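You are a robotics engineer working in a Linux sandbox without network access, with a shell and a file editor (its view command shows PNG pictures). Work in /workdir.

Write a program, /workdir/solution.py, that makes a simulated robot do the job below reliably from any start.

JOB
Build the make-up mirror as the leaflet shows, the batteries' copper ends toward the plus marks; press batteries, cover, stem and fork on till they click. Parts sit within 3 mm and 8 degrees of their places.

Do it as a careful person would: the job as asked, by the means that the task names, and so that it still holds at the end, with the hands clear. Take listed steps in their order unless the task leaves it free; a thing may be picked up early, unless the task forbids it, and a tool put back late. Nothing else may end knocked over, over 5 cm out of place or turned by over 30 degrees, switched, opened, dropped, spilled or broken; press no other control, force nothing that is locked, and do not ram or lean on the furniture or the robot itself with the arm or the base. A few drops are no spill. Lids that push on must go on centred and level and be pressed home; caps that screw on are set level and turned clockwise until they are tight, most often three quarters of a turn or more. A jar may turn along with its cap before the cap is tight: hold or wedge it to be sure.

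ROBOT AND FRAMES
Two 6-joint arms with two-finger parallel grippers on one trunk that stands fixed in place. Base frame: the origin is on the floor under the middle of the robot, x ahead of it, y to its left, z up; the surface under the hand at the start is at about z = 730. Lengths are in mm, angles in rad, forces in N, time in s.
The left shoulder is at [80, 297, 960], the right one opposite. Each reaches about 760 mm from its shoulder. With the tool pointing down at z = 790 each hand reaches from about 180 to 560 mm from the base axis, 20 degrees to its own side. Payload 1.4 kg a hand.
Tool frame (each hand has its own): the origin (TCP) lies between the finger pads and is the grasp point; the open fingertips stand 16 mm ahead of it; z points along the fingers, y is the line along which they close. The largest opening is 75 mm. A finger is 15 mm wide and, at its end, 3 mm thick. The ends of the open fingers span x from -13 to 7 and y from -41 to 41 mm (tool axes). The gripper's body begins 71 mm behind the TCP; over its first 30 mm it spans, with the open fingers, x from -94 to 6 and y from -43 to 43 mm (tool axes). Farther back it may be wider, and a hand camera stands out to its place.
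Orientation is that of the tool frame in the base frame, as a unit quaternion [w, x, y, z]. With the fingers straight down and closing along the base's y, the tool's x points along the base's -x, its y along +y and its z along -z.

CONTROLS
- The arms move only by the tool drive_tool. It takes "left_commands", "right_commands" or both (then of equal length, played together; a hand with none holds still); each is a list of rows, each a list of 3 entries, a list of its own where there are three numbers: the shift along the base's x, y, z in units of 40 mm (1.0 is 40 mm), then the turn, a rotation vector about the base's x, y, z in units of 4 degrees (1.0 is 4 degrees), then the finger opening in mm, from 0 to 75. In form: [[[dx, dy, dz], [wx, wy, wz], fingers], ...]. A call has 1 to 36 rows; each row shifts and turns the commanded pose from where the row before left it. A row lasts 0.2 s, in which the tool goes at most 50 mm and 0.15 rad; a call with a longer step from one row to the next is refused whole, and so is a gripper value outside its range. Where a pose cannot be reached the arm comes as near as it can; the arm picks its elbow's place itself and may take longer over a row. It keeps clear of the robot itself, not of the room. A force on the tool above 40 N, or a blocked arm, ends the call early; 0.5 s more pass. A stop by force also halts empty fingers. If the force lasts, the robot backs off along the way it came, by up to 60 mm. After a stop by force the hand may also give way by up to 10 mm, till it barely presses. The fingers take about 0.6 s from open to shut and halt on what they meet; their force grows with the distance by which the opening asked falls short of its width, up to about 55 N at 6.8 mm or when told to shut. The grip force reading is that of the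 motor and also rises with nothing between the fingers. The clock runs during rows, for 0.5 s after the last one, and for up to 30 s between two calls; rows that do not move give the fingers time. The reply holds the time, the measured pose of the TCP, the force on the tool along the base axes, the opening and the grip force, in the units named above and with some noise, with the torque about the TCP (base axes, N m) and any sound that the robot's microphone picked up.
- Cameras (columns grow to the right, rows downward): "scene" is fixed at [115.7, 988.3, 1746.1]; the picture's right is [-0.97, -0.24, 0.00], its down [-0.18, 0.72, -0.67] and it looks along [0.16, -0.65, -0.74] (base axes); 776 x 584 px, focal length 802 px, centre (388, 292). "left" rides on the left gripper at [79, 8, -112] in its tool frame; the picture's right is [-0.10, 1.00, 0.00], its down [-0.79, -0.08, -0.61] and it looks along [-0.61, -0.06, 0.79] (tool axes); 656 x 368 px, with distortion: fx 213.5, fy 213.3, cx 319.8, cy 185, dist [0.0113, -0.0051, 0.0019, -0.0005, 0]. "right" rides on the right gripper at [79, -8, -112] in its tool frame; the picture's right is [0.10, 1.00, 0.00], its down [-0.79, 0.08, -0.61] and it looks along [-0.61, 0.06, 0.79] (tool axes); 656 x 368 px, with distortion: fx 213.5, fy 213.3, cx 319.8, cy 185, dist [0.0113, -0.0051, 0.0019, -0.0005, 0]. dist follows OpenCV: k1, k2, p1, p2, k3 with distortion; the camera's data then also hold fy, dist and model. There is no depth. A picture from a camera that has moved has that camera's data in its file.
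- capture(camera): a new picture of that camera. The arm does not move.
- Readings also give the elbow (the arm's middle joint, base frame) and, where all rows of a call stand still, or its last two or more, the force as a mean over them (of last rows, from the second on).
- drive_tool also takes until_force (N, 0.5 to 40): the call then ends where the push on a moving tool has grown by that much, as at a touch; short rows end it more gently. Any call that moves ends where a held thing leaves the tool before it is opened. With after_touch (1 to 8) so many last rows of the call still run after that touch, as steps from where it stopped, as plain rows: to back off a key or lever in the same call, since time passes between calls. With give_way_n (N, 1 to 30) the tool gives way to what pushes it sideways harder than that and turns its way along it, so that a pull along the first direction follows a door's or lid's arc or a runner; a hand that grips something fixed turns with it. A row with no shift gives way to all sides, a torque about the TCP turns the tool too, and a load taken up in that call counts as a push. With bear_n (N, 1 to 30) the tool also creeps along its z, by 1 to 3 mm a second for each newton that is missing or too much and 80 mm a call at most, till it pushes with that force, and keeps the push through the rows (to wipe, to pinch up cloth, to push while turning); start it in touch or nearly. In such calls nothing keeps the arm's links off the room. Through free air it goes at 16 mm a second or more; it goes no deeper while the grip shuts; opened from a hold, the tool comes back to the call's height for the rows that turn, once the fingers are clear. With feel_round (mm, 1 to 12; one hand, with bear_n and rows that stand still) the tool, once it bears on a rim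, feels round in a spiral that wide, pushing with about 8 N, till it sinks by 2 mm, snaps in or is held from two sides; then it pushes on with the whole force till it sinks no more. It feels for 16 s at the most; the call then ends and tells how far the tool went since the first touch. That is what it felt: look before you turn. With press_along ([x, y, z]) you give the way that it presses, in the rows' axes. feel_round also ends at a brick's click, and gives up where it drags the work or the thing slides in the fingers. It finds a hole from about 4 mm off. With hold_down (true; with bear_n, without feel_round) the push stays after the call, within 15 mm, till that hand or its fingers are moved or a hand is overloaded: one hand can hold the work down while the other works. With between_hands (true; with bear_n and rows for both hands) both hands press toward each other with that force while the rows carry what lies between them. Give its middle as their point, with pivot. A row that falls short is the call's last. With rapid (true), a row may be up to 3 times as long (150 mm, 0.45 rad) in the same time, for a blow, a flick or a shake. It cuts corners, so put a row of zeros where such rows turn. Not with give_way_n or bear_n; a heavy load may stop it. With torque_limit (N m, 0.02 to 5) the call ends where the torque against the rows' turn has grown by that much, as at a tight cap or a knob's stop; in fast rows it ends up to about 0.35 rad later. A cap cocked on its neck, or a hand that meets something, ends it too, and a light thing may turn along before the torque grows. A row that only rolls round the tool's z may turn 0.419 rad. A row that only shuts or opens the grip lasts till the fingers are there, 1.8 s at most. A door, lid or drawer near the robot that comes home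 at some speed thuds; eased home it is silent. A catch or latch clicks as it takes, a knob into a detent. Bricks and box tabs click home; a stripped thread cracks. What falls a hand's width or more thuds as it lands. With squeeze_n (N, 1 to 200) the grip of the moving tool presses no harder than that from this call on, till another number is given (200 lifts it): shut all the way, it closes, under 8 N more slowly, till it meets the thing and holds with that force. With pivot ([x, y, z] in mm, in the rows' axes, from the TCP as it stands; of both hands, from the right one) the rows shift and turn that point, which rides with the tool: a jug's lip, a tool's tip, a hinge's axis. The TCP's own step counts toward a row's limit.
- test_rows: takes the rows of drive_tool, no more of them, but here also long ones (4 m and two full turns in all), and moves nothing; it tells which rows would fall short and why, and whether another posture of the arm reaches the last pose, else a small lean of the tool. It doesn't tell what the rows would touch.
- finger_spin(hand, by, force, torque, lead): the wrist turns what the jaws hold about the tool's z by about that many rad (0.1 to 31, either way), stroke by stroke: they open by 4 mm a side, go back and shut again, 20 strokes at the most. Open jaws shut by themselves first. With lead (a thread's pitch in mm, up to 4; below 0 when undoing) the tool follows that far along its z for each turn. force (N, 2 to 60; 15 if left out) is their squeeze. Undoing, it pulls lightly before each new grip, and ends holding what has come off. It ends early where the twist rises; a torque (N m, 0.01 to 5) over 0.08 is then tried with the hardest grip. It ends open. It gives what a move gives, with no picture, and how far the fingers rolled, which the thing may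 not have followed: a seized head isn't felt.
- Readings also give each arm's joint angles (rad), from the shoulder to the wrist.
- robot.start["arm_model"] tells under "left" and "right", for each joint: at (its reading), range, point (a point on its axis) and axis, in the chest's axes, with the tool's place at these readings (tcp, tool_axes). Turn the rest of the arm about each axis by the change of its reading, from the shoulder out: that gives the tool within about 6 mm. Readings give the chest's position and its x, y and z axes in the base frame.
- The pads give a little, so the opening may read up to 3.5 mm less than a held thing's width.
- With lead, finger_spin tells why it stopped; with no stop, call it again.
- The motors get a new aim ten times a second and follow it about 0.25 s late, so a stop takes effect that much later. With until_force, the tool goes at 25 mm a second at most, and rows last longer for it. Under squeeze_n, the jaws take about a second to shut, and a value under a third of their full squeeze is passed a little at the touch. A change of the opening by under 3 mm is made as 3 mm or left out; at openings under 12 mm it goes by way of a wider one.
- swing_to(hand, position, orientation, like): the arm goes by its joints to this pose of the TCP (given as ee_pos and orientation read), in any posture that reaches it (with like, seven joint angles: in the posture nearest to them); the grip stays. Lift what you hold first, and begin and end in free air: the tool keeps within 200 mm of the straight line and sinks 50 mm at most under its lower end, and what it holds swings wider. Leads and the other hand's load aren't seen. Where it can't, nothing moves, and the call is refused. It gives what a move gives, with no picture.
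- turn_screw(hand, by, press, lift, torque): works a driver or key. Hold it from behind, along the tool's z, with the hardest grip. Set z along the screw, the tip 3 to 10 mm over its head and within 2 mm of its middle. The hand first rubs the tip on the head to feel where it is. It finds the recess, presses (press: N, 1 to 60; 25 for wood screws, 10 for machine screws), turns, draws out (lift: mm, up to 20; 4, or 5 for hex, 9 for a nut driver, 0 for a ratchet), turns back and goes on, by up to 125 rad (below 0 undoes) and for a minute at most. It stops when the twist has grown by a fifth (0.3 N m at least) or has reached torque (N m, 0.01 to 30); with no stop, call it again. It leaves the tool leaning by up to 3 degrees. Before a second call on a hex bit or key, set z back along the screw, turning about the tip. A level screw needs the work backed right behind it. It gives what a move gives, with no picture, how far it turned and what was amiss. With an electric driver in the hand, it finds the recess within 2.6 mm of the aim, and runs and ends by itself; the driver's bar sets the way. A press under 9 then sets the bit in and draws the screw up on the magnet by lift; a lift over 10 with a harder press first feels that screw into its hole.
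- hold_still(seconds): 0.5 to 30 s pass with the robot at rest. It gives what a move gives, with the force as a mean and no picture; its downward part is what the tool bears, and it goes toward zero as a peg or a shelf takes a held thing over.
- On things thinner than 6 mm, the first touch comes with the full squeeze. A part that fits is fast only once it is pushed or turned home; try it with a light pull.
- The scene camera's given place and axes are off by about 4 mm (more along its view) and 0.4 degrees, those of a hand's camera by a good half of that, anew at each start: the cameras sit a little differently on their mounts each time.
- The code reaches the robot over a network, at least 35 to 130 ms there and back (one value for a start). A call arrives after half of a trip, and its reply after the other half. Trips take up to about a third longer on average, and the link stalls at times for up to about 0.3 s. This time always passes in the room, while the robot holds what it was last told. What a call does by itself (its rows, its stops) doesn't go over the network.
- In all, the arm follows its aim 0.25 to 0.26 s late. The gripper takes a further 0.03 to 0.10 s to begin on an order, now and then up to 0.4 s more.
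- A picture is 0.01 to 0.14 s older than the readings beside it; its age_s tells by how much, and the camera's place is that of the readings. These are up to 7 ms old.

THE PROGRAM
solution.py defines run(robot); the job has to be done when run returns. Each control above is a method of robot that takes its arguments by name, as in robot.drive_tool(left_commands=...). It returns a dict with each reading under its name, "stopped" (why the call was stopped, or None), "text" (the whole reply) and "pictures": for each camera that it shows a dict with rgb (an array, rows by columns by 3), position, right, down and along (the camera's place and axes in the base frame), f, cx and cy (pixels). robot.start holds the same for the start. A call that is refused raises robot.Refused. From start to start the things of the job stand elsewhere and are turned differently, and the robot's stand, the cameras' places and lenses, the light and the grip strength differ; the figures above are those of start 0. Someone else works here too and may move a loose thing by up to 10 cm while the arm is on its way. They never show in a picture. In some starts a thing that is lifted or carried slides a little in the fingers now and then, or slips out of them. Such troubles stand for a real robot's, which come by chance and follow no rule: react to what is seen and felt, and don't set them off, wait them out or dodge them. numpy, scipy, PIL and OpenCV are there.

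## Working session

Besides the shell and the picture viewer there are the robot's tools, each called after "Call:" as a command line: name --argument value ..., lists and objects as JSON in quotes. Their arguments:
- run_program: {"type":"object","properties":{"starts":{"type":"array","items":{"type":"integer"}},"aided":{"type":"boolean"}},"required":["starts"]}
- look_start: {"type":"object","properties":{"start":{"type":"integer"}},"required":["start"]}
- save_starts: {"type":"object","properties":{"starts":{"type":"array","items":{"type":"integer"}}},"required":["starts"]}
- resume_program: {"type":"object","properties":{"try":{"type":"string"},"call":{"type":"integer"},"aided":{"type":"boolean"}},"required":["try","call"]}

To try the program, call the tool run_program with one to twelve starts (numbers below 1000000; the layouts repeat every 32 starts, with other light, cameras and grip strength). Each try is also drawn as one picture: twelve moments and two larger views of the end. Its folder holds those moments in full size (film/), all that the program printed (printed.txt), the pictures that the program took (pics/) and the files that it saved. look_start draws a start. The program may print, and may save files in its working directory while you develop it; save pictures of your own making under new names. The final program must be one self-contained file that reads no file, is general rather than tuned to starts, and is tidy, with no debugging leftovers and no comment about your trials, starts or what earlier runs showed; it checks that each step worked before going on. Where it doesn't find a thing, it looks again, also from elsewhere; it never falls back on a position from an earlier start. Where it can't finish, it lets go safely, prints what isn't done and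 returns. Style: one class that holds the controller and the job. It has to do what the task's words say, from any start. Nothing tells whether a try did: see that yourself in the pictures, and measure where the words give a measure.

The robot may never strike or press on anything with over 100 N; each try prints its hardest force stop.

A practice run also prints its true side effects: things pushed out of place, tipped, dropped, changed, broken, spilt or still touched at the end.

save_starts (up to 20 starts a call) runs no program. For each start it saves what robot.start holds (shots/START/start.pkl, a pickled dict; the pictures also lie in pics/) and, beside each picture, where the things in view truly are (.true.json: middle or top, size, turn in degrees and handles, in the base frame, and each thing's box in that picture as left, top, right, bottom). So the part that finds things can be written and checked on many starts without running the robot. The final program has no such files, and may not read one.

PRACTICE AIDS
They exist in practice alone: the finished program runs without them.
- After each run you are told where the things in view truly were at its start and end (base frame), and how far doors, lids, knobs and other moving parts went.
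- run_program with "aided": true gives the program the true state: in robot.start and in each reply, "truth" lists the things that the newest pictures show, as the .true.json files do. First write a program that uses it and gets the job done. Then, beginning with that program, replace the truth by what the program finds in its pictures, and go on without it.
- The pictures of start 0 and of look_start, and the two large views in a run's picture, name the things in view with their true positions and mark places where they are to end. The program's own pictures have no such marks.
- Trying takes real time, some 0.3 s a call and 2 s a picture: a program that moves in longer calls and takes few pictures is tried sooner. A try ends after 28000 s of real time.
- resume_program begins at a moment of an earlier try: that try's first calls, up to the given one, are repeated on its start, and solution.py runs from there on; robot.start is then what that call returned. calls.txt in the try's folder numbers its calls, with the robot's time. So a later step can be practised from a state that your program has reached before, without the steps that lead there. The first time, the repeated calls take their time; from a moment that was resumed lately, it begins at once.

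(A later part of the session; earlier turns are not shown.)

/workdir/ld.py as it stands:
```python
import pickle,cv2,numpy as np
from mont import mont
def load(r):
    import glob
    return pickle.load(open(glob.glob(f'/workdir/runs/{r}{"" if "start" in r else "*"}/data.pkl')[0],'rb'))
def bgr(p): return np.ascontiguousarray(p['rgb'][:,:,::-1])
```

```bash
cd /workdir && cat dev.py s_job.py t73.py final.sh
```

```text
"""development wrapper: records pictures and replies"""
from main import *
import main
import pickle,time,copy,traceback,sys,os,glob
np.set_printoptions(suppress=True,precision=1,linewidth=170)
class Rec:
    def __init__(s,r,n=0): s.r=r;s.start=r.start;s.Refused=r.Refused;s.n=n;s.calls=[]
    def __getattr__(s,name):
        def f(**k):
            x=getattr(s.r,name)(**k);s.n+=1;s.last=x
            extra=[l[:150] for l in x['text'].split('\n') if not l.startswith(KNOWN) and 'heard: snap'!=l] if name!='capture' else []
            if extra or x['stopped']: print('  ',s.n,'TEXT',extra,file=open('log.txt','a'))
            s.calls.append((s.n,name,k,{a:b for a,b in x.items() if a!='pictures'}));return x
        return f
LIMIT=3600;BRIEF=[]
KNOWN=('time_s','stops so far','left_','right_','chest','left joints','right joints')
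class Dev(MirrorBuilder):
    def __init__(s,robot,resume=None):
        s.log=[];s.moves=[];s.t0=time.time()
        if resume:
            d=pickle.load(open(resume,'rb'));n=d.pop('n');vars(s).update(d);s.robot=Rec(robot,n)
            s.grips={k:grips(k) for k in ALIKE};vars(s).setdefault('taken_from',None);vars(s).setdefault('draws',0);vars(s).setdefault('board_was',s.where('board'));s.put('leaflet','leaflet',s.where('leaflet'))
        else: super().__init__(Rec(robot))
    def memory(s): return {k:v for k,v in vars(s).items() if k not in('robot','log','moves','grips','t0','survey','take_stock')}
    def checkpoint(s,label,quiet=False):
        pickle.dump(dict(s.memory(),n=s.robot.n,reply={k:x for k,x in s.reply.items() if k!='pictures'}),open('ck_%d.pkl'%s.robot.n,'wb'))
        if not quiet: print('#',s.robot.n,label,'t=%.0f'%s.reply['time_s'])
    def say(s,*a):
        print(' ',s.robot.n,*a,file=open('log.txt','a'))
        if a[0]=='TROUBLE': BRIEF.append('[%d %s]'%(s.robot.n,str(a[1])[4:]))
        elif a[0]=='peck': BRIEF.append('+' if a[1] else '-')
        elif a[0]=='press': BRIEF.append('P' if a[1] else 'p')
        elif a[0]=='plan' and a[-1]=='spot' and a[5] is False: BRIEF.append('~')
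        elif a[1:2]==('DONE',): BRIEF.append(a[0][:4]+' ')
    def off(s,name): return s.offset(name)/spread(1,1)
    def advance(s,name):
        s.checkpoint(name,True)
        try: return super().advance(name)
        except Failure as e: s.say('TROUBLE',e);raise
    def install(s,name):
        if name in s.done: return
        super().install(name);s.say(name,'DONE',s.off(name) if name in('dish','mirror') else '','t=%.0f'%s.reply['time_s'])
    def plan_move(s,name):
        m=super().plan_move(name);tl=lambda T:np.arccos(min(1,-T[2,2]))/DEG
        if np.isfinite(m.cost) and (m.tool is not None or not m.seated): s.say('plan',name[:6],m.hand[0],'w%d'%m.hold['width'],'tilt',m.tool is not None and int(tl(m.tool)),int(tl(m.goal@m.hold['pose'])),'cost %.1f'%m.cost,'seat' if m.seated else 'spot')
        return m
    def peck(s,name,*aside):
        s.trace=[]
        try: r=super().peck(name,*aside)
        finally: t=s.trace;s.trace=None
        s.say('peck',r[0],*t[1:None if r[0] else -1]);return r
    def note(s,h,tag):
        if getattr(s,'trace',None) is not None: s.trace.append(tag+'(%.1f %.1f %.1f)'%tuple(s.off(s.held(h))[:3]))
    def glide(s,h,*a,**k): super().glide(h,*a,**k);s.note(h,'')
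    def trim(s,h,*a):
        n=s.robot.n;super().trim(h,*a);s.note(h,'t%d'%(s.robot.n-n))
    def jiggle(s,name,f): super().jiggle(name,f);s.note(s.things[name].anchor,'j')
    def press(s,h,point,most):
        s.forces=[];s.pt=point,carry(inverse(s.tool(h)),point[None]);super().press(h,point,most)
        if most: s.say('press',s.heard_click,len(s.forces)-1,*s.forces[-2:-1])
        del s.forces
    def send(s,h,*a,**k):
        if time.time()-s.t0>LIMIT: raise KeyError('dev time limit')
        r=super().send(h,*a,**k)
        if hasattr(s,'forces'): s.forces.append('%dN'%s.reply[h+'_contact_force'][2]+str(carry(s.tool(h),s.pt[1])[0]-s.pt[0]))
        return r
    def learn(s,v,name):
        T=s.where(name);fits=[];plain=main.register
        def noting(*a): fits.append(plain(*a));return fits[-1]
        main.register=noting
        try: r=super().learn(v,name)
        finally: main.register=plain
        vars(v).setdefault('scores',{})
        if r is not None:
            gained=fits[-1].merit-max(f.merit for f in fits[:-1]) if len(fits)>1 and name not in s.done else 0
            up=gained>(3 if name in PARTS else 7);f=fits[-1] if up else max(fits[:-1] or fits,key=lambda f:f.merit);v.scores[name]=f.score,f.support,up,gained
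        if r and v.scores[name][2]: s.say('upset',name,untwist(inverse(T)@s.where(name))/spread(1,1),'%.2f'%v.scores[name][0])
        return r
    def spot(s,views,name,*a):
        r=super().spot(views,name,*a)
        if a or not r: s.say('spot',name,r,r and middle_of(s.things[name].kind,s.where(name)))
        return r
    def best_swing(s,*c):
        s.say=lambda *a:0
        try: return super().best_swing(*c)
        finally: del s.say
    def draw_board(s,swing):
        T=s.where('board');super().draw_board(swing);s.say('drawn',swing,untwist(inverse(T)@s.where('board'))/spread(1,1));BRIEF.append('D')
    def second_eye(s,name):
        r=super().second_eye(name)
        if not r: s.say('no second eye')
        return r
    def snap(s,h):
        v=super().snap(h);v.scores={};s.log.append(v);v.picture=dict(s.robot.last['pictures'][h]);v.picture['rgb']=cv2.imencode('.jpg',np.asarray(v.picture['rgb'],np.uint8),[cv2.IMWRITE_JPEG_QUALITY,99,cv2.IMWRITE_JPEG_SAMPLING_FACTOR,0x111111])[1].tobytes();v.truth=s.robot.last.get('truth');v.reply={k:x for k,x in s.reply.items() if k!='pictures'};v.call=s.robot.n
        for old in s.log[:-26]: vars(old).pop('image',0);vars(old).pop('maps',0)
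        v.before=(s.state.copy(),s.doubt.copy(),copy.deepcopy(s.things));return v
    def absorb(s,v,*names):
        super().absorb(v,*names);v.names=names;v.after={n:(t.kind,s.where(n)) for n,t in s.things.items()};v.cam=v.camera.copy();v.scr=[(n,T,g) for n,_,T,g in v.screens]
    def follow(s,h,path,*a,**k):
        super().follow(h,path,*a,**k);s.moves.append((s.robot.n,h,path,s.posture(h),s.trail[h].copy(),k.get('free',False),s.tool(h)[:3,3]-forward(h,path[-1])[:3,3]))
    def dump(s):
        views=[{k:x for k,x in vars(v).items() if k not in('image','maps','screens')} for v in s.log]
        pickle.dump(dict(views=views,memory=s.memory(),calls=s.robot.calls,moves=s.moves,start={k:v for k,v in s.robot.start.items() if k!='pictures'}),open('data.pkl','wb'))
        print(''.join(BRIEF),'real %.0f cpu %.0f'%(time.time()-s.t0,time.process_time()))
def ck(robot):
    """the checkpoint that fits the moment resumed, among the runs named in resume.txt"""
    fs=[f for p in open('/workdir/resume.txt').read().split() for f in glob.glob('/workdir/runs/'+p)]
    def off(f): r=pickle.load(open(f,'rb'))['reply'];return sum(norm(np.array(r[h+'_ee_pos'])-robot.start[h+'_ee_pos']) for h in HANDS) if 'left_ee_pos' in robot.start else min(norm(np.array(p['position'])-(forward(h,joints_from_reading(h,r[h+'_joint angles']))@shift(79,0,-112))[:3,3]) for h,p in robot.start['pictures'].items() if h in HANDS)
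    return min(fs,key=off)
def start(robot):
    """a fresh builder, or that of the checkpoint which fits the moment resumed"""
    if robot.start.get('time_s',9)<1: return Dev(robot)
    return Dev(robot,ck(robot))
def sc(v): return ' '.join('%s %.2f/%d'%(k[:5],a,b) for k,(a,b,*_) in v.scores.items())

def job(robot):
    s=start(robot)
    try:
        if 'board' in s.things: s.survey=lambda:None;s.take_stock=lambda v:None
        s.build()
    except Exception: print('CRASH',repr(sys.exc_info()[1]),[(f.name,f.lineno) for f in traceback.extract_tb(sys.exc_info()[2]) if 'main' in f.filename][-5:])
    s.dump()
import sys; sys.path.insert(0,'/workdir')
import dev
def run(robot): dev.job(robot)
"""t73.py name mode runs...: looks at a held part, as logged (old) or replayed (new): error against the truth"""
from dv import *
import sys
name,mode=sys.argv[1:3];kind=PARTS[name]
for run in sorted(sum([glob.glob('runs/%s*'%r) for r in sys.argv[3:]],[])):
    d=load(run[5:]);s=None;out=[]
    for x in d['views']:
        if 'after' not in x or name not in x['before'][2] or x['before'][2][name].anchor not in HANDS: s=None;continue
        if name not in x['names']: continue
        if mode=='new':
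            first=s is None
            if first: s=builder(d,x);s.done=set(list(PARTS)[:list(PARTS).index(name)]);s.lost=set()
            v=revive(d,x);v.scores={};s.bent=lambda h:x['bents'][h];s.reply=x['reply']
            if s.things[name].anchor==x['hand'] and not first: s.loosen(name,0.12*SLIDE,s.tool(x['hand']));s.loosen('base', spread((0.4, 0.4, 0), (0, 0, 0.2)))
            s.absorb(v,*x['names']);T=s.where(name);sc=v.scores.get(name,(0,0,0))
        else: T=x['after'][name][1];sc=x['scores'].get(name,(0,0,0))
        t=[t for t in x['truth'] if t['name'].endswith(kind)];c=carry(T,((SHAPES[kind].low+SHAPES[kind].high)/2)[None])[0]
        if not t: out.append('%d?'%x['call']);continue
        t=min(t,key=lambda t:norm(c-t['centre']));e=c-t['centre']
        out.append('%d%s%.0f%s(%.0f %.0f|%.0f)'%(x['call'],'o' if x['hand']==x['before'][2][name].anchor else 'S',100*sc[0],'!'*int(sc[2]),e[1],e[2],np.arccos(min(1,T[2,2]))/DEG-(t.get('tilt') or 0)))
    print(run[5:],*out)
#!/bin/bash
cd /workdir; ./build.sh; { cat main.py; printf '\n\ndef run(robot):\n    MirrorBuilder(robot).build()\n'; } > solution.py
```

```bash
cd /workdir && cat src/f_plan.py
```

```text
    # ------------------------------------------------------------ planning

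    def seats(self, name):
        """The poses in which a part sits right."""
        on, place = self.seat_of[name]
        return self.where(on) @ place @ ALIKE[PARTS[name]]

    def strain(self, hand, tools, lift):
        """A cost for tool poses, by their tilt and by the joints' leeway there, when lifted and when drawn back."""
        back, slack = (25, 0.075) if self.held(hand) else (BACK, 0.04)
        stops = np.stack([tools, shift(z=lift) @ tools, tools @ shift(z=-back)])
        room = self.leeway(hand, backward(hand, stops)).min(0) + slack
        tilt = np.arccos(np.clip(-tools[..., 2, 2], -1, 1))
        return np.where(room > 0, 0.8 * tilt ** 2 + 0.06 / (np.abs(room) + 0.04), np.inf)

    def crowding(self, hand, tools, openings, lift, scenery):
        """A cost for tool poses by how near they bring the empty hand to the things around. Its body strays more than its fingers."""
        room, body_room = np.full(len(tools), 9.0), np.full(len(tools), 12.0)
        for opening in np.unique(openings):
            balls = hand_balls(hand, opening)
            for stop in (*tools @ shift(z=-steps(0, BACK, 15))[:, None], shift(z=lift) @ tools):
                i = (openings == opening) & (room > 1)
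                q = backward(hand, stop[i])
                room[i] = np.minimum(room[i], self.clearance(hand, q, balls, scenery, True, 9.0, 4.0))
                body_room[i] = np.minimum(body_room[i], self.clearance(hand, q, balls[balls[:, 3] > 0], scenery, True, 12.0, 4.0))
        return np.where(room > 1, 4 / np.maximum(room, 1) - 4 / 9 + 0.2 * (12 - body_room), np.inf)

    def sunk(self, name, tools, openings):
        """How far the tools have to be drawn back from a part so that the open fingertips stay just off the ground."""
        x, side, out = grid((-3, 7), (-1, 1), (0, 2.5))
        tips = np.stack(np.broadcast_arrays(x, side * (openings[..., None] / 2 + out), 16.0), -1)
        tips = carry(tools, tips)
        short = (ground(self.floor(name), tips) + 0.6 - tips[..., 2]).max(-1)
        return np.maximum(short, 0) / np.maximum(-tools[..., 2, 2], 0.2)

    def cheapest(self, hand, tools, openings, costs, lift, scenery):
        """Of each row of tool poses the cheapest that has room: its cost with strain and crowding, and its column."""
        tries = np.full(costs.shape, np.inf)
        ok = np.isfinite(costs)
        tries[ok] = costs[ok] + in_batches(lambda batch: self.strain(hand, batch, lift), tools[ok])
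        best, columns = np.full(len(tools), np.inf), np.zeros(len(tools), int)
        for rank, column in enumerate(np.argsort(tries, 1).T[:30]):
            if rank >= 8 and np.isfinite(best).sum() >= min(len(best), 10):
                break
            bounds = tries[np.arange(len(column)), column]
            i = np.flatnonzero(bounds < np.minimum(best - 0.3, best.min() + 2.5))
            j = column[i]
            total = bounds[i] + self.crowding(hand, tools[i, j], openings[i, j], lift, scenery)
            columns[i], best[i] = np.where(total < best[i], j, columns[i]), np.minimum(total, best[i])
        return best, columns

    def picks(self, hand, name, T, holds, slants=None):
        """The ways to take a part that has the pose T: holds with their costs, and the tool's pose and opening for each.
        With slants, the fingers may also come at it aslant, so that it turns to them as they shut."""
        kind = PARTS[name]
        roll, yaw, shy, more = grid(*(slants or (0, 0)), (0, 2.5) if slants else 0, HANDLING[kind].take * np.array([1, 0.6, 0.35]))
        depths, openings = holds['depth'][:, None], np.minimum(holds['width'][:, None] + np.rint(more), 75)
        pinched = holds['pose'][:, None] @ shift(z=depths)
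        if slants is SLANTS['mirror']:
            pinched = pose((turn(2, yaw * DEG) @ pinched)[..., :3, :3], pinched[..., :3, 3])
            tools = T @ turn(0, roll * DEG - np.clip(np.arctan2(*T[2, 1:3]), -0.2, 0.2)) @ pinched @ shift(z=-depths)
        else:
            tools = T @ pinched @ turn(0, roll * DEG) @ turn(2, yaw * DEG) @ shift(z=-depths)
        back = np.maximum(self.sunk(name, tools, openings), shy)
        tools = tools @ shift(z=-back)
        costs = holds['cost'][:, None] + 0.07 * np.hypot(roll, yaw) + 1.2 * (1 - more / more.max())
        costs = costs + (kind == 'mirror') * np.maximum(np.abs(yaw) - 3, 0) ** 2 / 4 + 0.1 * shy + 0.15 * np.maximum(depths + back - 11, 0) ** 2
        eyes = (tools @ shift(z=-BACK / 2) @ self.eye(hand))[..., :3, 3]
        costs += 1.5 * screened(SHAPES['stand'], eyes.reshape(-1, 3), middle_of(kind, T), 8.0).reshape(costs.shape)
        for failed in self.failed_holds:
            costs += 2.0 * (failed.hand == hand) * (norm(untwist(inverse(failed.tool) @ tools) / spread(15, 25)) < 1)
        scenery = self.scenery(name)
        if kind != 'dish':
            scenery[name] = SHAPES[kind], T
        costs, j = self.cheapest(hand, tools, openings, np.where(depths + back < 14, costs, np.inf), HANDLING[kind].frees, scenery)
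        i = np.flatnonzero(np.isfinite(costs))
        holds = holds[i]
        holds['cost'], holds['pose'] = costs[i], holds['pose'] @ shift(z=-back[i, j[i]])
        return Record(hand=hand, holds=holds, tools=tools[i, j[i]], openings=openings[i, j[i]])

    def placings(self, hand, name, places, holds, seated):
        """For each hold, the cost of letting the part go at the best of the places, and which place that is."""
        how = HANDLING[PARTS[name]]
        tools = shift(z=2.5 * bool(self.held(hand))) @ places[None] @ holds['pose'][:, None]
        openings = np.minimum(holds['width'] + how.leave, 75)[:, None] + np.zeros(len(places))
        fine = holds['seats'][:, None] if seated else self.sunk(name, tools, openings) < 0.8
        awkward = 1.5 * ramp((tools @ self.eye(hand))[..., 2, 2], -0.5, 0) if seated else 8 * norm(untwist(inverse(places[0]) @ places)[:, 3:])
        if seated and name in MISHOLDS and not self.held(hand):
            for in_part, in_tool in MISHOLDS[name]:
                awkward += np.isinf(self.strain(hand, places[None] @ in_part @ holds['pose'][:, None] @ in_tool, how.rim))
        return self.cheapest(hand, tools, openings, np.where(fine, holds['cost'][:, None] + awkward, np.inf),
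                             how.rim + HOVER if seated else HOVER, self.scenery(name))

    def spots(self, name, count=600):
        """Poses in which the part can be set down on the board, away from all else."""
        kind, draw = PARTS[name], self.random.uniform
        rests = np.array([rest for rest, _ in RESTS[kind]])[self.random.integers(len(RESTS[kind]), size=count)]
        if kind in ('battery', 'stem'):
            rolls = turn(0, draw(-1, 1, count) * (0.9 if kind == 'battery' else PI) * (np.abs(rests[:, 2, 3]) > 1))
            rests = shift(z=rests[:, 2, 3]) @ rolls @ shift(z=-rests[:, 2, 3]) @ rests
        spots = self.where('board') @ shift(draw(-290, 290, count), draw(-125, 125, count)) @ turn(2, draw(0, 2 * PI, count)) @ rests
        points = carry(spots, surface_balls(kind, np.eye(4))[:, :3])
        free = (np.abs(carry(inverse(self.where('board')), points)[..., :2]) < (320, 140)).all((1, 2))
        for shape, T in self.scenery(name, 'board').values():
            free[free] = distance(shape, carry(inverse(T), points[free])).min(1) > 18
        return spots[free]

    def best_move(self, name, starts, places, seated):
        moves = [Record(cost=np.inf)]
        for start in starts:
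            if len(start.holds):
                costs, where = self.placings(start.hand, name, places, start.holds, seated)
                k = np.argmin(costs)
                moves.append(Record(cost=costs[k], hand=start.hand, hold=start.holds[k], tool=start.tools[k], opening=start.openings[k],
                                    goal=places[where[k]], seated=seated))
        return min(moves, key=lambda m: m.cost)

    def best_detour(self, name, starts):
        """The best move to a spot from which the part is easier to seat."""
        grips, spots, ends = self.grips[PARTS[name]], self.spots(name), {}
        for hand in HANDS:
            costs = self.placings(hand, name, self.seats(name), grips, True)[0]
            ends[hand] = grips[np.isfinite(costs)]
            ends[hand]['cost'] = costs[np.isfinite(costs)]

        def guess(hand, holds):
            holds = holds[np.argsort(holds['cost'] + self.random.exponential(3.0, len(holds)))[:120]]
            tools = spots[:, None] @ holds['pose']
            costs = self.strain(hand, tools, HOVER) + holds['cost'] + 3.0 * (self.sunk(name, tools, holds['width'] + 10) > 1.5)
            return costs.min(1, initial=99.0)

        guesses = np.min([guess(s.hand, s.holds) for s in starts], 0) + np.min([guess(h, ends[h]) for h in HANDS], 0)
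        moves = [Record(cost=np.inf)]
        for spot in spots[np.argsort(guesses)[:8]]:
            moves.append(self.best_move(name, starts, tipped(PARTS[name], spot), False))
            moves[-1].cost += DETOUR + min(self.picks(h, name, spot, ends[h]).holds['cost'].min(initial=30.0) for h in HANDS if len(ends[h]))
        return min(moves, key=lambda m: m.cost)

    def plan_move(self, name):
        """The best next move of a part: with which hand and hold, and whether to its seat or to a spot on the way there."""
        kind, holder = PARTS[name], self.things[name].anchor
        best = Record(cost=np.inf)
        if kind == 'battery' and holder not in HANDS:
            self.reckon_moved(name, turn(0, -np.arctan2(*self.where(name)[2, 1:3])))
        for slants in (None, SLANTS[kind]):
            if holder in HANDS:
                holds = np.array([self.hold])
                holds['pose'], holds['cost'] = inverse(self.on_anchor(name)), 0
                starts = [Record(hand=holder, holds=holds, tools=[None], openings=[None])]
            else:
                starts = [self.picks(h, name, self.where(name), self.grips[kind], slants) for h in HANDS]
            best = min(best, self.best_move(name, starts, self.seats(name), True), key=lambda m: m.cost)
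            if best.cost > DETOUR + 1.2 and kind != 'mirror' and any(len(s.holds) for s in starts):
                best = min(best, self.best_detour(name, starts), key=lambda m: m.cost)
            if best.cost < 6:
                break
        return best

    def board_gone(self):
        """How far the board's middle is from where it was found."""
        return norm((self.where('board') - self.board_was)[:2, 3])

    def best_swing(self, name, cost):
        """By how many degrees the board's end is best swung nearer, if moving a part would cost so much as it lies."""
        racked = norm((self.where('mirror') - self.where('board') @ RACKED)[:3, 3]) < 8
        aboard = (np.abs(middle_of(PARTS[name], inverse(self.where('board')) @ self.where(name))[:2]) < (340, 160)).all()
        spent = self.draws > 2 or self.board_gone() > MOST_DRAWN - 14
        if cost < (3.5 if name == 'mirror' else HOPELESS) or spent or not (racked and aboard):
            return 0
        home, costs = self.things['board'].home, {0: cost}
        for swing in (3, 5, 7, 8):
            self.things['board'].home = home @ swung(swing)
            costs[swing] = self.plan_move(name).cost + 1.2 + 0.2 * swing
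        self.things['board'].home = home
        return min(costs, key=costs.get)
```

```bash
cd /workdir && export OMP_NUM_THREADS=1 OPENBLAS_NUM_THREADS=1 && cat sv.py dv.py && grep -n "" runs/071_start219/log.txt | sed -n 20,70p | cut -c1-220; python t73.py mirror old 071_start219
```

```text
"""sv.py run first last [zoom] [plain]: the views of a run between two calls, with the model drawn in"""
from dv import *
import sys
d=load(sys.argv[1]);a,b=int(sys.argv[2]),int(sys.argv[3]);k=float(sys.argv[4]) if len(sys.argv)>4 else 2;ims=[];lab=[]
for x in d['views']:
    if a<=x['call']<=b:
        v=revive(d,x);names=[n for n in list(v.names)+['base','board'] if n in v.after]
        items=[(n,SHAPES[v.after[n][0]],v.after[n][1],(0,0,255) if n in v.names else (0,255,0)) for n in names]
        at=middle_of(*v.after[names[0]]) if names else None
        ims.append(draw(v,[] if len(sys.argv)>5 else items,k,(500,400) if k>1 else None,at));lab.append('%d %s '%(v.call,v.hand[0])+' '.join('%s%.2f'%(n[:3],s[0]) for n,s in v.scores.items()))
save(ims,3 if k>1 else 2,1,lab)
from main import *
from ld import *
import json
def make_view(p,camera): return Record(camera=camera,screens=[],balls=np.zeros((0,4)),**develop(p))
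def given(p):
    U,_,V=np.linalg.svd(np.array([p['right'],p['down'],p['along']]).T); return pose(U@V,p['position'])
def truth(s):
    T={}
    for c in ('scene','left','right'):
        for t in json.load(open(f'/workdir/shots/{s%32}/pics/000_{c}.true.json'))['things']: T[(t['name'],tuple(t['centre']))]=t
    return list(T.values())
def draw(view,items,k=2,crop=None,at=None):
    im=cv2.resize((view.image[:,:,::-1]*255).astype(np.uint8),None,fx=k,fy=k,interpolation=cv2.INTER_CUBIC);c=None
    for name,shape,T,col in items:
        s=visible_bits(view,name,shape,inverse(view.camera)@T);u=(s.pixels+.5)*k-.5
        if c is None and len(u): c=(u.min(0)+u.max(0))/2
        for x,y in u: cv2.circle(im,(int(x*16),int(y*16)),11,col,-1,cv2.LINE_AA,4)
    if at is not None: c=project(view,carry(inverse(view.camera),np.array([at],float)))[0]*k
    if crop:
        if c is None: c=np.array(im.shape[1::-1])/2
        c=np.clip(c,np.array(crop)/2,np.array(im.shape[1::-1])-np.array(crop)/2)
        im=cv2.getRectSubPix(im,crop,(float(round(c[0])),float(round(c[1]))))
    return np.ascontiguousarray(im[::-1,::-1])
def save(ims,cols,scale=1,labels=None,name='a'): cv2.imwrite(f'/workdir/v/{name}.png',mont(ims,cols,scale,labels))
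np.set_printoptions(suppress=True,precision=2,linewidth=170)
import glob
class Fake:
    def __init__(s,d): s.start=d['start'];s.d=d
    def capture(s,camera):
        v=[v for v in s.d['views'] if v['hand']==camera][0];return dict(pictures={camera:v['picture']})
def replay(n,verbose=False):
    """the survey of an old run, through the present code"""
    d=load(glob.glob(f'/workdir/runs/01[456]_start{32+n%32}')[0].split('/')[-1]);s=MirrorBuilder(Fake(d));s.mount=d['mount'];s.robot=None;views=[]
    for x in d['views']:
        v=make_view(x['picture'],None);h=x['hand'];o=other_hand(h);v.hand=h;v.gaps=x['gaps'];v.scores={};v.picture=x['picture']
        v.bents={h:x['bent'],o:x['other']-d['state'][ZERO[o]]};views.append(v)
    s.aim(*views[:2]);s.put('parts','unseen parts',np.eye(4));s.peer=list
    s.put('board','board',find_board(views[:2]),spread((25,25,0),(0,0,6)))
    for v in views[:2]: s.absorb(v)
    board=s.where('board')
    s.put('base','base',board@shift(0,20),spread((1.5,1.5,0),(0,0,.5)),'board');s.put('fittings','fittings',board,anchor='board')
    s.put('rack','rack',board@shift(225,85),anchor='board');s.put('mirror','mirror',board@shift(225,85,59),spread(1,1.5),'board')
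    for v in views[2:]: s.absorb(v)
    return s,views
def alltruth(s,views):
    T={}
    for v in views:
        for t in v.truth or []:
            key=[k for k in T if k[0]==t['name'] and (t['name']!='battery' or norm(np.array(k[1])-t['centre'])<25)]
            T[key[0] if key else (t['name'],tuple(t['centre']))]=t
    return list(T.values())
def cam_of(view): return view.camera
def revive(d,x):
    """a logged view, aimed as it was after the look"""
    v=Record(**x);p=x['picture']
    if isinstance(p['rgb'],bytes): p=dict(p,rgb=cv2.imdecode(np.frombuffer(p['rgb'],np.uint8),1))
    vars(v).update(develop(p))
    if hasattr(v,'cam'):
        v.camera=v.cam;v.screens=[(n,finger_shape(v.gaps[n]) if n in HANDS else SHAPES[v.after[n][0]],T,g) for n,T,g in v.scr]
    else: v.screens=[];v.after={};v.names=()
    return v
def builder(d,x=None):
    s=MirrorBuilder.__new__(MirrorBuilder);vars(s).update(copy.deepcopy(d['memory']))
    if x:
        s.state,s.doubt,s.things=copy.deepcopy(x['before']);s.reply=x['reply'];s.last_seen_at=dict(x['bents'])
    return s
import copy

def from_pics(run,count=16):
    """the survey of a run, rebuilt from its pictures alone"""
    fs=[f for f in sorted(glob.glob(f'/workdir/runs/{run}/pics/*.png')) if '/000_' not in f][:count+2];P=[]
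    for f in fs: p=json.load(open(f[:-4]+'.json'));p=p.get('camera',p) if isinstance(p.get('camera'),dict) else p;p['rgb']=cv2.imread(f)[...,::-1];p['hand']=f.split('_')[-1][:-4];P.append(p)
    s=MirrorBuilder(Fake(dict(start=pickle.load(open('/workdir/shots/0/start.pkl','rb')),views=[dict(hand=p['hand'],picture=p) for p in P])));s.robot=None
    s.mount=pickle.load(open('/workdir/cache/k_030_start56.pkl','rb'))['mount'];views=[]
    for p in P[2:]:
        v=make_view(p,None);h=v.hand=p['hand'];o=other_hand(h);v.gaps={h:0,o:0};v.scores={};q=backward(h,given(p)@inverse(s.mount[h]))
        v.bents={h:q+flex(burden(h,q)),o:HIGH+(.75 if o=='left' else -.75,0,0,0,0,0)};views.append(v)
    s.aim(*views[:2]);s.put('parts','unseen parts',np.eye(4));s.peer=list;s.put('board','board',find_board(views[:2]),spread((25,25,0),(0,0,6)))
    for v in views[:2]: s.absorb(v)
    board=s.where('board')
    s.put('base','base',board@shift(0,20),spread((1.5,1.5,0),(0,0,.5)),'board');s.put('fittings','fittings',board,anchor='board')
    s.put('rack','rack',board@shift(225,85),anchor='board');s.put('mirror','mirror',board@shift(225,85,59),spread(1,1.5),'board')
    for v in views[2:]: s.absorb(v)
    return s,views
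20:  164 peck True t0(-0.4 -0.2 22.0) (-0.8 -0.8 7.8) (-0.4 -0.1 1.9)
21:  169 press True 4 20N[ 0.3  1.1 -1.3]
22:  171 stem DONE  t=352
23:  171 plan fork l w10 tilt 9 19 cost 6.5 spot
24:  180 plan fork l w10 tilt False 19 cost 5.4 spot
25:  188 plan fork l w10 tilt 32 60 cost 3.6 seat
26:  208 peck True t0(-0.3 1.0 20.5) (0.7 0.0 13.6) j(0.6 0.0 13.6) j(-0.5 -1.2 8.2) (-0.2 -0.2 2.0)
27:  222 press True 4 22N[-1.6 -1.5 -2.1]
28:  224 fork DONE  t=466
29:  224 plan mirror r w14 tilt 24 24 cost 0.8 seat
30:  251 peck False t4(-0.3 1.3 30.4) (-1.5 0.6 30.7)
31:  261 peck False t4(-0.7 0.4 30.6) (-1.8 -0.0 30.4)
32:  270 peck False t4(-0.6 1.2 30.6) (-1.6 0.6 30.6)
33:  279 peck False t4(-0.1 0.8 30.5) (-0.8 0.4 30.6)
34:  289 peck False t4(-0.4 1.1 31.0) (-0.8 0.5 31.1)
35:  298 peck False t4(-1.5 -0.8 30.9) (-1.1 -0.2 30.9)
36:  307 peck False t4(-0.6 -0.5 31.2) (-1.2 0.1 31.0)
37:  323 peck False t4(2.1 -11.4 27.9) (-2.1 -10.0 27.2)
38:  333 peck False t4(-0.5 -11.4 27.7) (-3.7 -11.2 27.0)
39:  342 peck False t4(-0.1 -11.2 29.0) (-0.0 -10.3 28.8)
40:  351 peck False t4(0.1 -10.8 29.0) (0.1 -10.2 28.8)
41:  361 peck False t4(0.6 -10.8 29.2) (-0.0 -10.1 29.0)
42:  370 peck False t4(-0.1 -11.0 29.0) (0.5 -10.6 28.9)
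43:  379 peck False t4(0.5 -11.0 29.3) (-0.6 -10.4 29.1)
44:  379 TROUBLE the mirror does not go into its seat
45:  394 peck False t4(-1.3 0.5 55.2) (-2.5 0.2 55.4)
46:  404 peck False t4(-2.4 0.3 55.3) (-3.5 0.2 55.4)
47:  413 peck False t4(-2.2 1.0 55.2) (-3.9 0.2 55.4)
48:  422 peck False t4(-3.0 0.2 55.3) (-4.5 -0.2 55.3)
49:  432 peck False t4(-2.8 0.9 55.1) (-4.3 0.3 55.3)
50:  441 peck False t4(-2.9 0.2 54.9) (-3.5 0.8 55.1)
51:  450 peck False t4(-3.2 0.4 55.3) (-4.0 -0.1 55.1)
52:  453 upset mirror [ 0.2  1.2 -1.7  1.4  1.6  1.5] 0.25
53:  464 peck False t4(8.9 -3.6 43.2) (8.5 -1.9 43.6)
54:  474 peck False t4(10.4 -2.8 40.4) (9.9 -0.9 40.6)
55:  483 peck False t4(10.5 -1.5 39.9) (9.9 0.4 39.8)
56:  492 peck False t4(10.6 -1.7 39.4) (10.2 0.4 39.8)
57:  502 peck False t4(10.7 -1.3 40.7) (10.1 -0.1 41.7)
58:  511 peck False t4(10.5 -1.1 40.9) (10.3 -0.3 41.8)
59:  520 peck False t4(10.5 -0.5 40.9) (10.2 0.6 41.9)
60:  520 TROUBLE the mirror does not go into its seat
61:  537 peck False t4(6.3 -15.6 5.0) (9.8 -17.0 -12.2)
62:  547 peck False t4(9.4 -16.4 9.5) (10.0 -17.6 -9.3)
63:  556 peck False t4(9.6 -16.4 11.3) (8.4 -17.5 -8.1)
64:  565 peck False t4(8.9 -16.2 11.7) (9.3 -17.3 -8.2)
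65:  575 peck False t4(10.7 -14.5 11.9) (8.2 -16.9 -5.6)
66:  584 peck False t4(9.2 -15.9 12.0) (7.6 -17.3 -5.7)
67:  593 peck False t4(8.6 -16.5 11.2) (9.1 -17.0 -8.3)
68:  599 upset mirror [-4.   1.6 -4.2  0.6  0.9  0. ] 0.35
69:  608 peck False t4(9.0 -10.2 24.6) (12.5 -10.8 19.3)
70:  609 upset mirror [-6.1  0.8  0.3  0.7  5.9 -0. ] 0.33
071_start219 234o37(3 29|-2) 236o26(2 30|-2) 239o25(2 30|-3) 241o17(2 31|-1) 244S5(3 31|-1) 252o15(5 31|-1) 254S6(4 31|-1) 262o22(4 31|-2) 263S6(4 31|-2) 271o20(4 31|-1) 272S7(4 31|-1) 280o21(5 32|-1) 282S9(5 32|-1) 290o20(5 31|-1) 291S8(5 31|-1) 299o22(4 31|-2) 300S7(4 31|-2) 311o38(4 31|-1) 313o40(6 31|-1) 316S8(6 30|-1) 324o39(7 31|-4) 326S7(8 31|-5) 334o40(10 32|-6) 335S6(10 32|-6) 343o33(8 32|-7) 344S7(8 32|-7) 352o36(8 32|-6) 354S5(9 32|-7) 362o32(8 32|-7) 363S4(8 32|-7) 371o35(9 32|-6) 372S5(9 32|-6) 383o26(10 33|-9) 385o29(11 33|-6) 387S8(11 33|-6) 395o28(12 33|-7) 397S15(12 33|-7) 405o28(11 33|-7) 406S14(11 33|-7) 414o28(12 33|-8) 415S15(12 33|-8) 423o28(12 33|-8) 425S6(12 33|-8) 433o28(12 33|-8) 434S6(12 33|-8) 442o28(11 33|-9) 443S7(11 33|-9) 453o25!(5 31|-2) 455o27(1 31|0) 457S3(1 31|0) 465o26(-1 29|-0) 467S5(-1 29|-0) 475o30(-1 28|-2) 476S5(-1 28|-2) 484o30(-1 28|-2) 485S5(-1 28|-2) 493o27(-2 29|-4) 495S4(-2 29|-4) 503o25(-2 29|-4) 504S4(-2 29|-4) 512o23(-2 29|-3) 513S4(-2 29|-3) 526o18(-3 30|1) 528o15(-3 31|2) 530S7(-3 31|2) 538o14(-3 30|1) 540S8(-3 30|1) 548o10(-2 30|1) 549S8(-2 30|1) 557o16(-2 31|1) 558S8(-2 31|1) 566o16(-2 30|1) 568S6(-2 30|1) 576o12(-1 30|1) 577S6(-1 30|1) 585o15(-1 30|1) 586S6(-1 30|1) 597o33(-3 28|1) 599o35!(-4 24|-6) 601S7(-5 23|-7) 609o33!(-5 23|-9) 611S6(-6 23|-9) 619o30(-6 21|-13) 620S6(-6 21|-13) 628o31(-6 20|-14) 629S5(-6 20|-14) 637o41!(-3 18|-14) 639S10(-3 18|-14) 647o40(-3 15|-14) 648S9(-3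 15|-14) 656o42(-2 14|-14) 657S9(-2 14|-14) 670o31(-2 13|-15) 672o30(-2 13|-14) 675S16(-2 13|-14) 683o30(-0 12|-14) 685S11(-0 12|-14) 693o29(1 12|-14) 694S10(1 12|-14) 702o29(2 11|-13) 703S36!(1 -0|-1) 711o44(2 1|-0) 713S37(2 0|-0)
```

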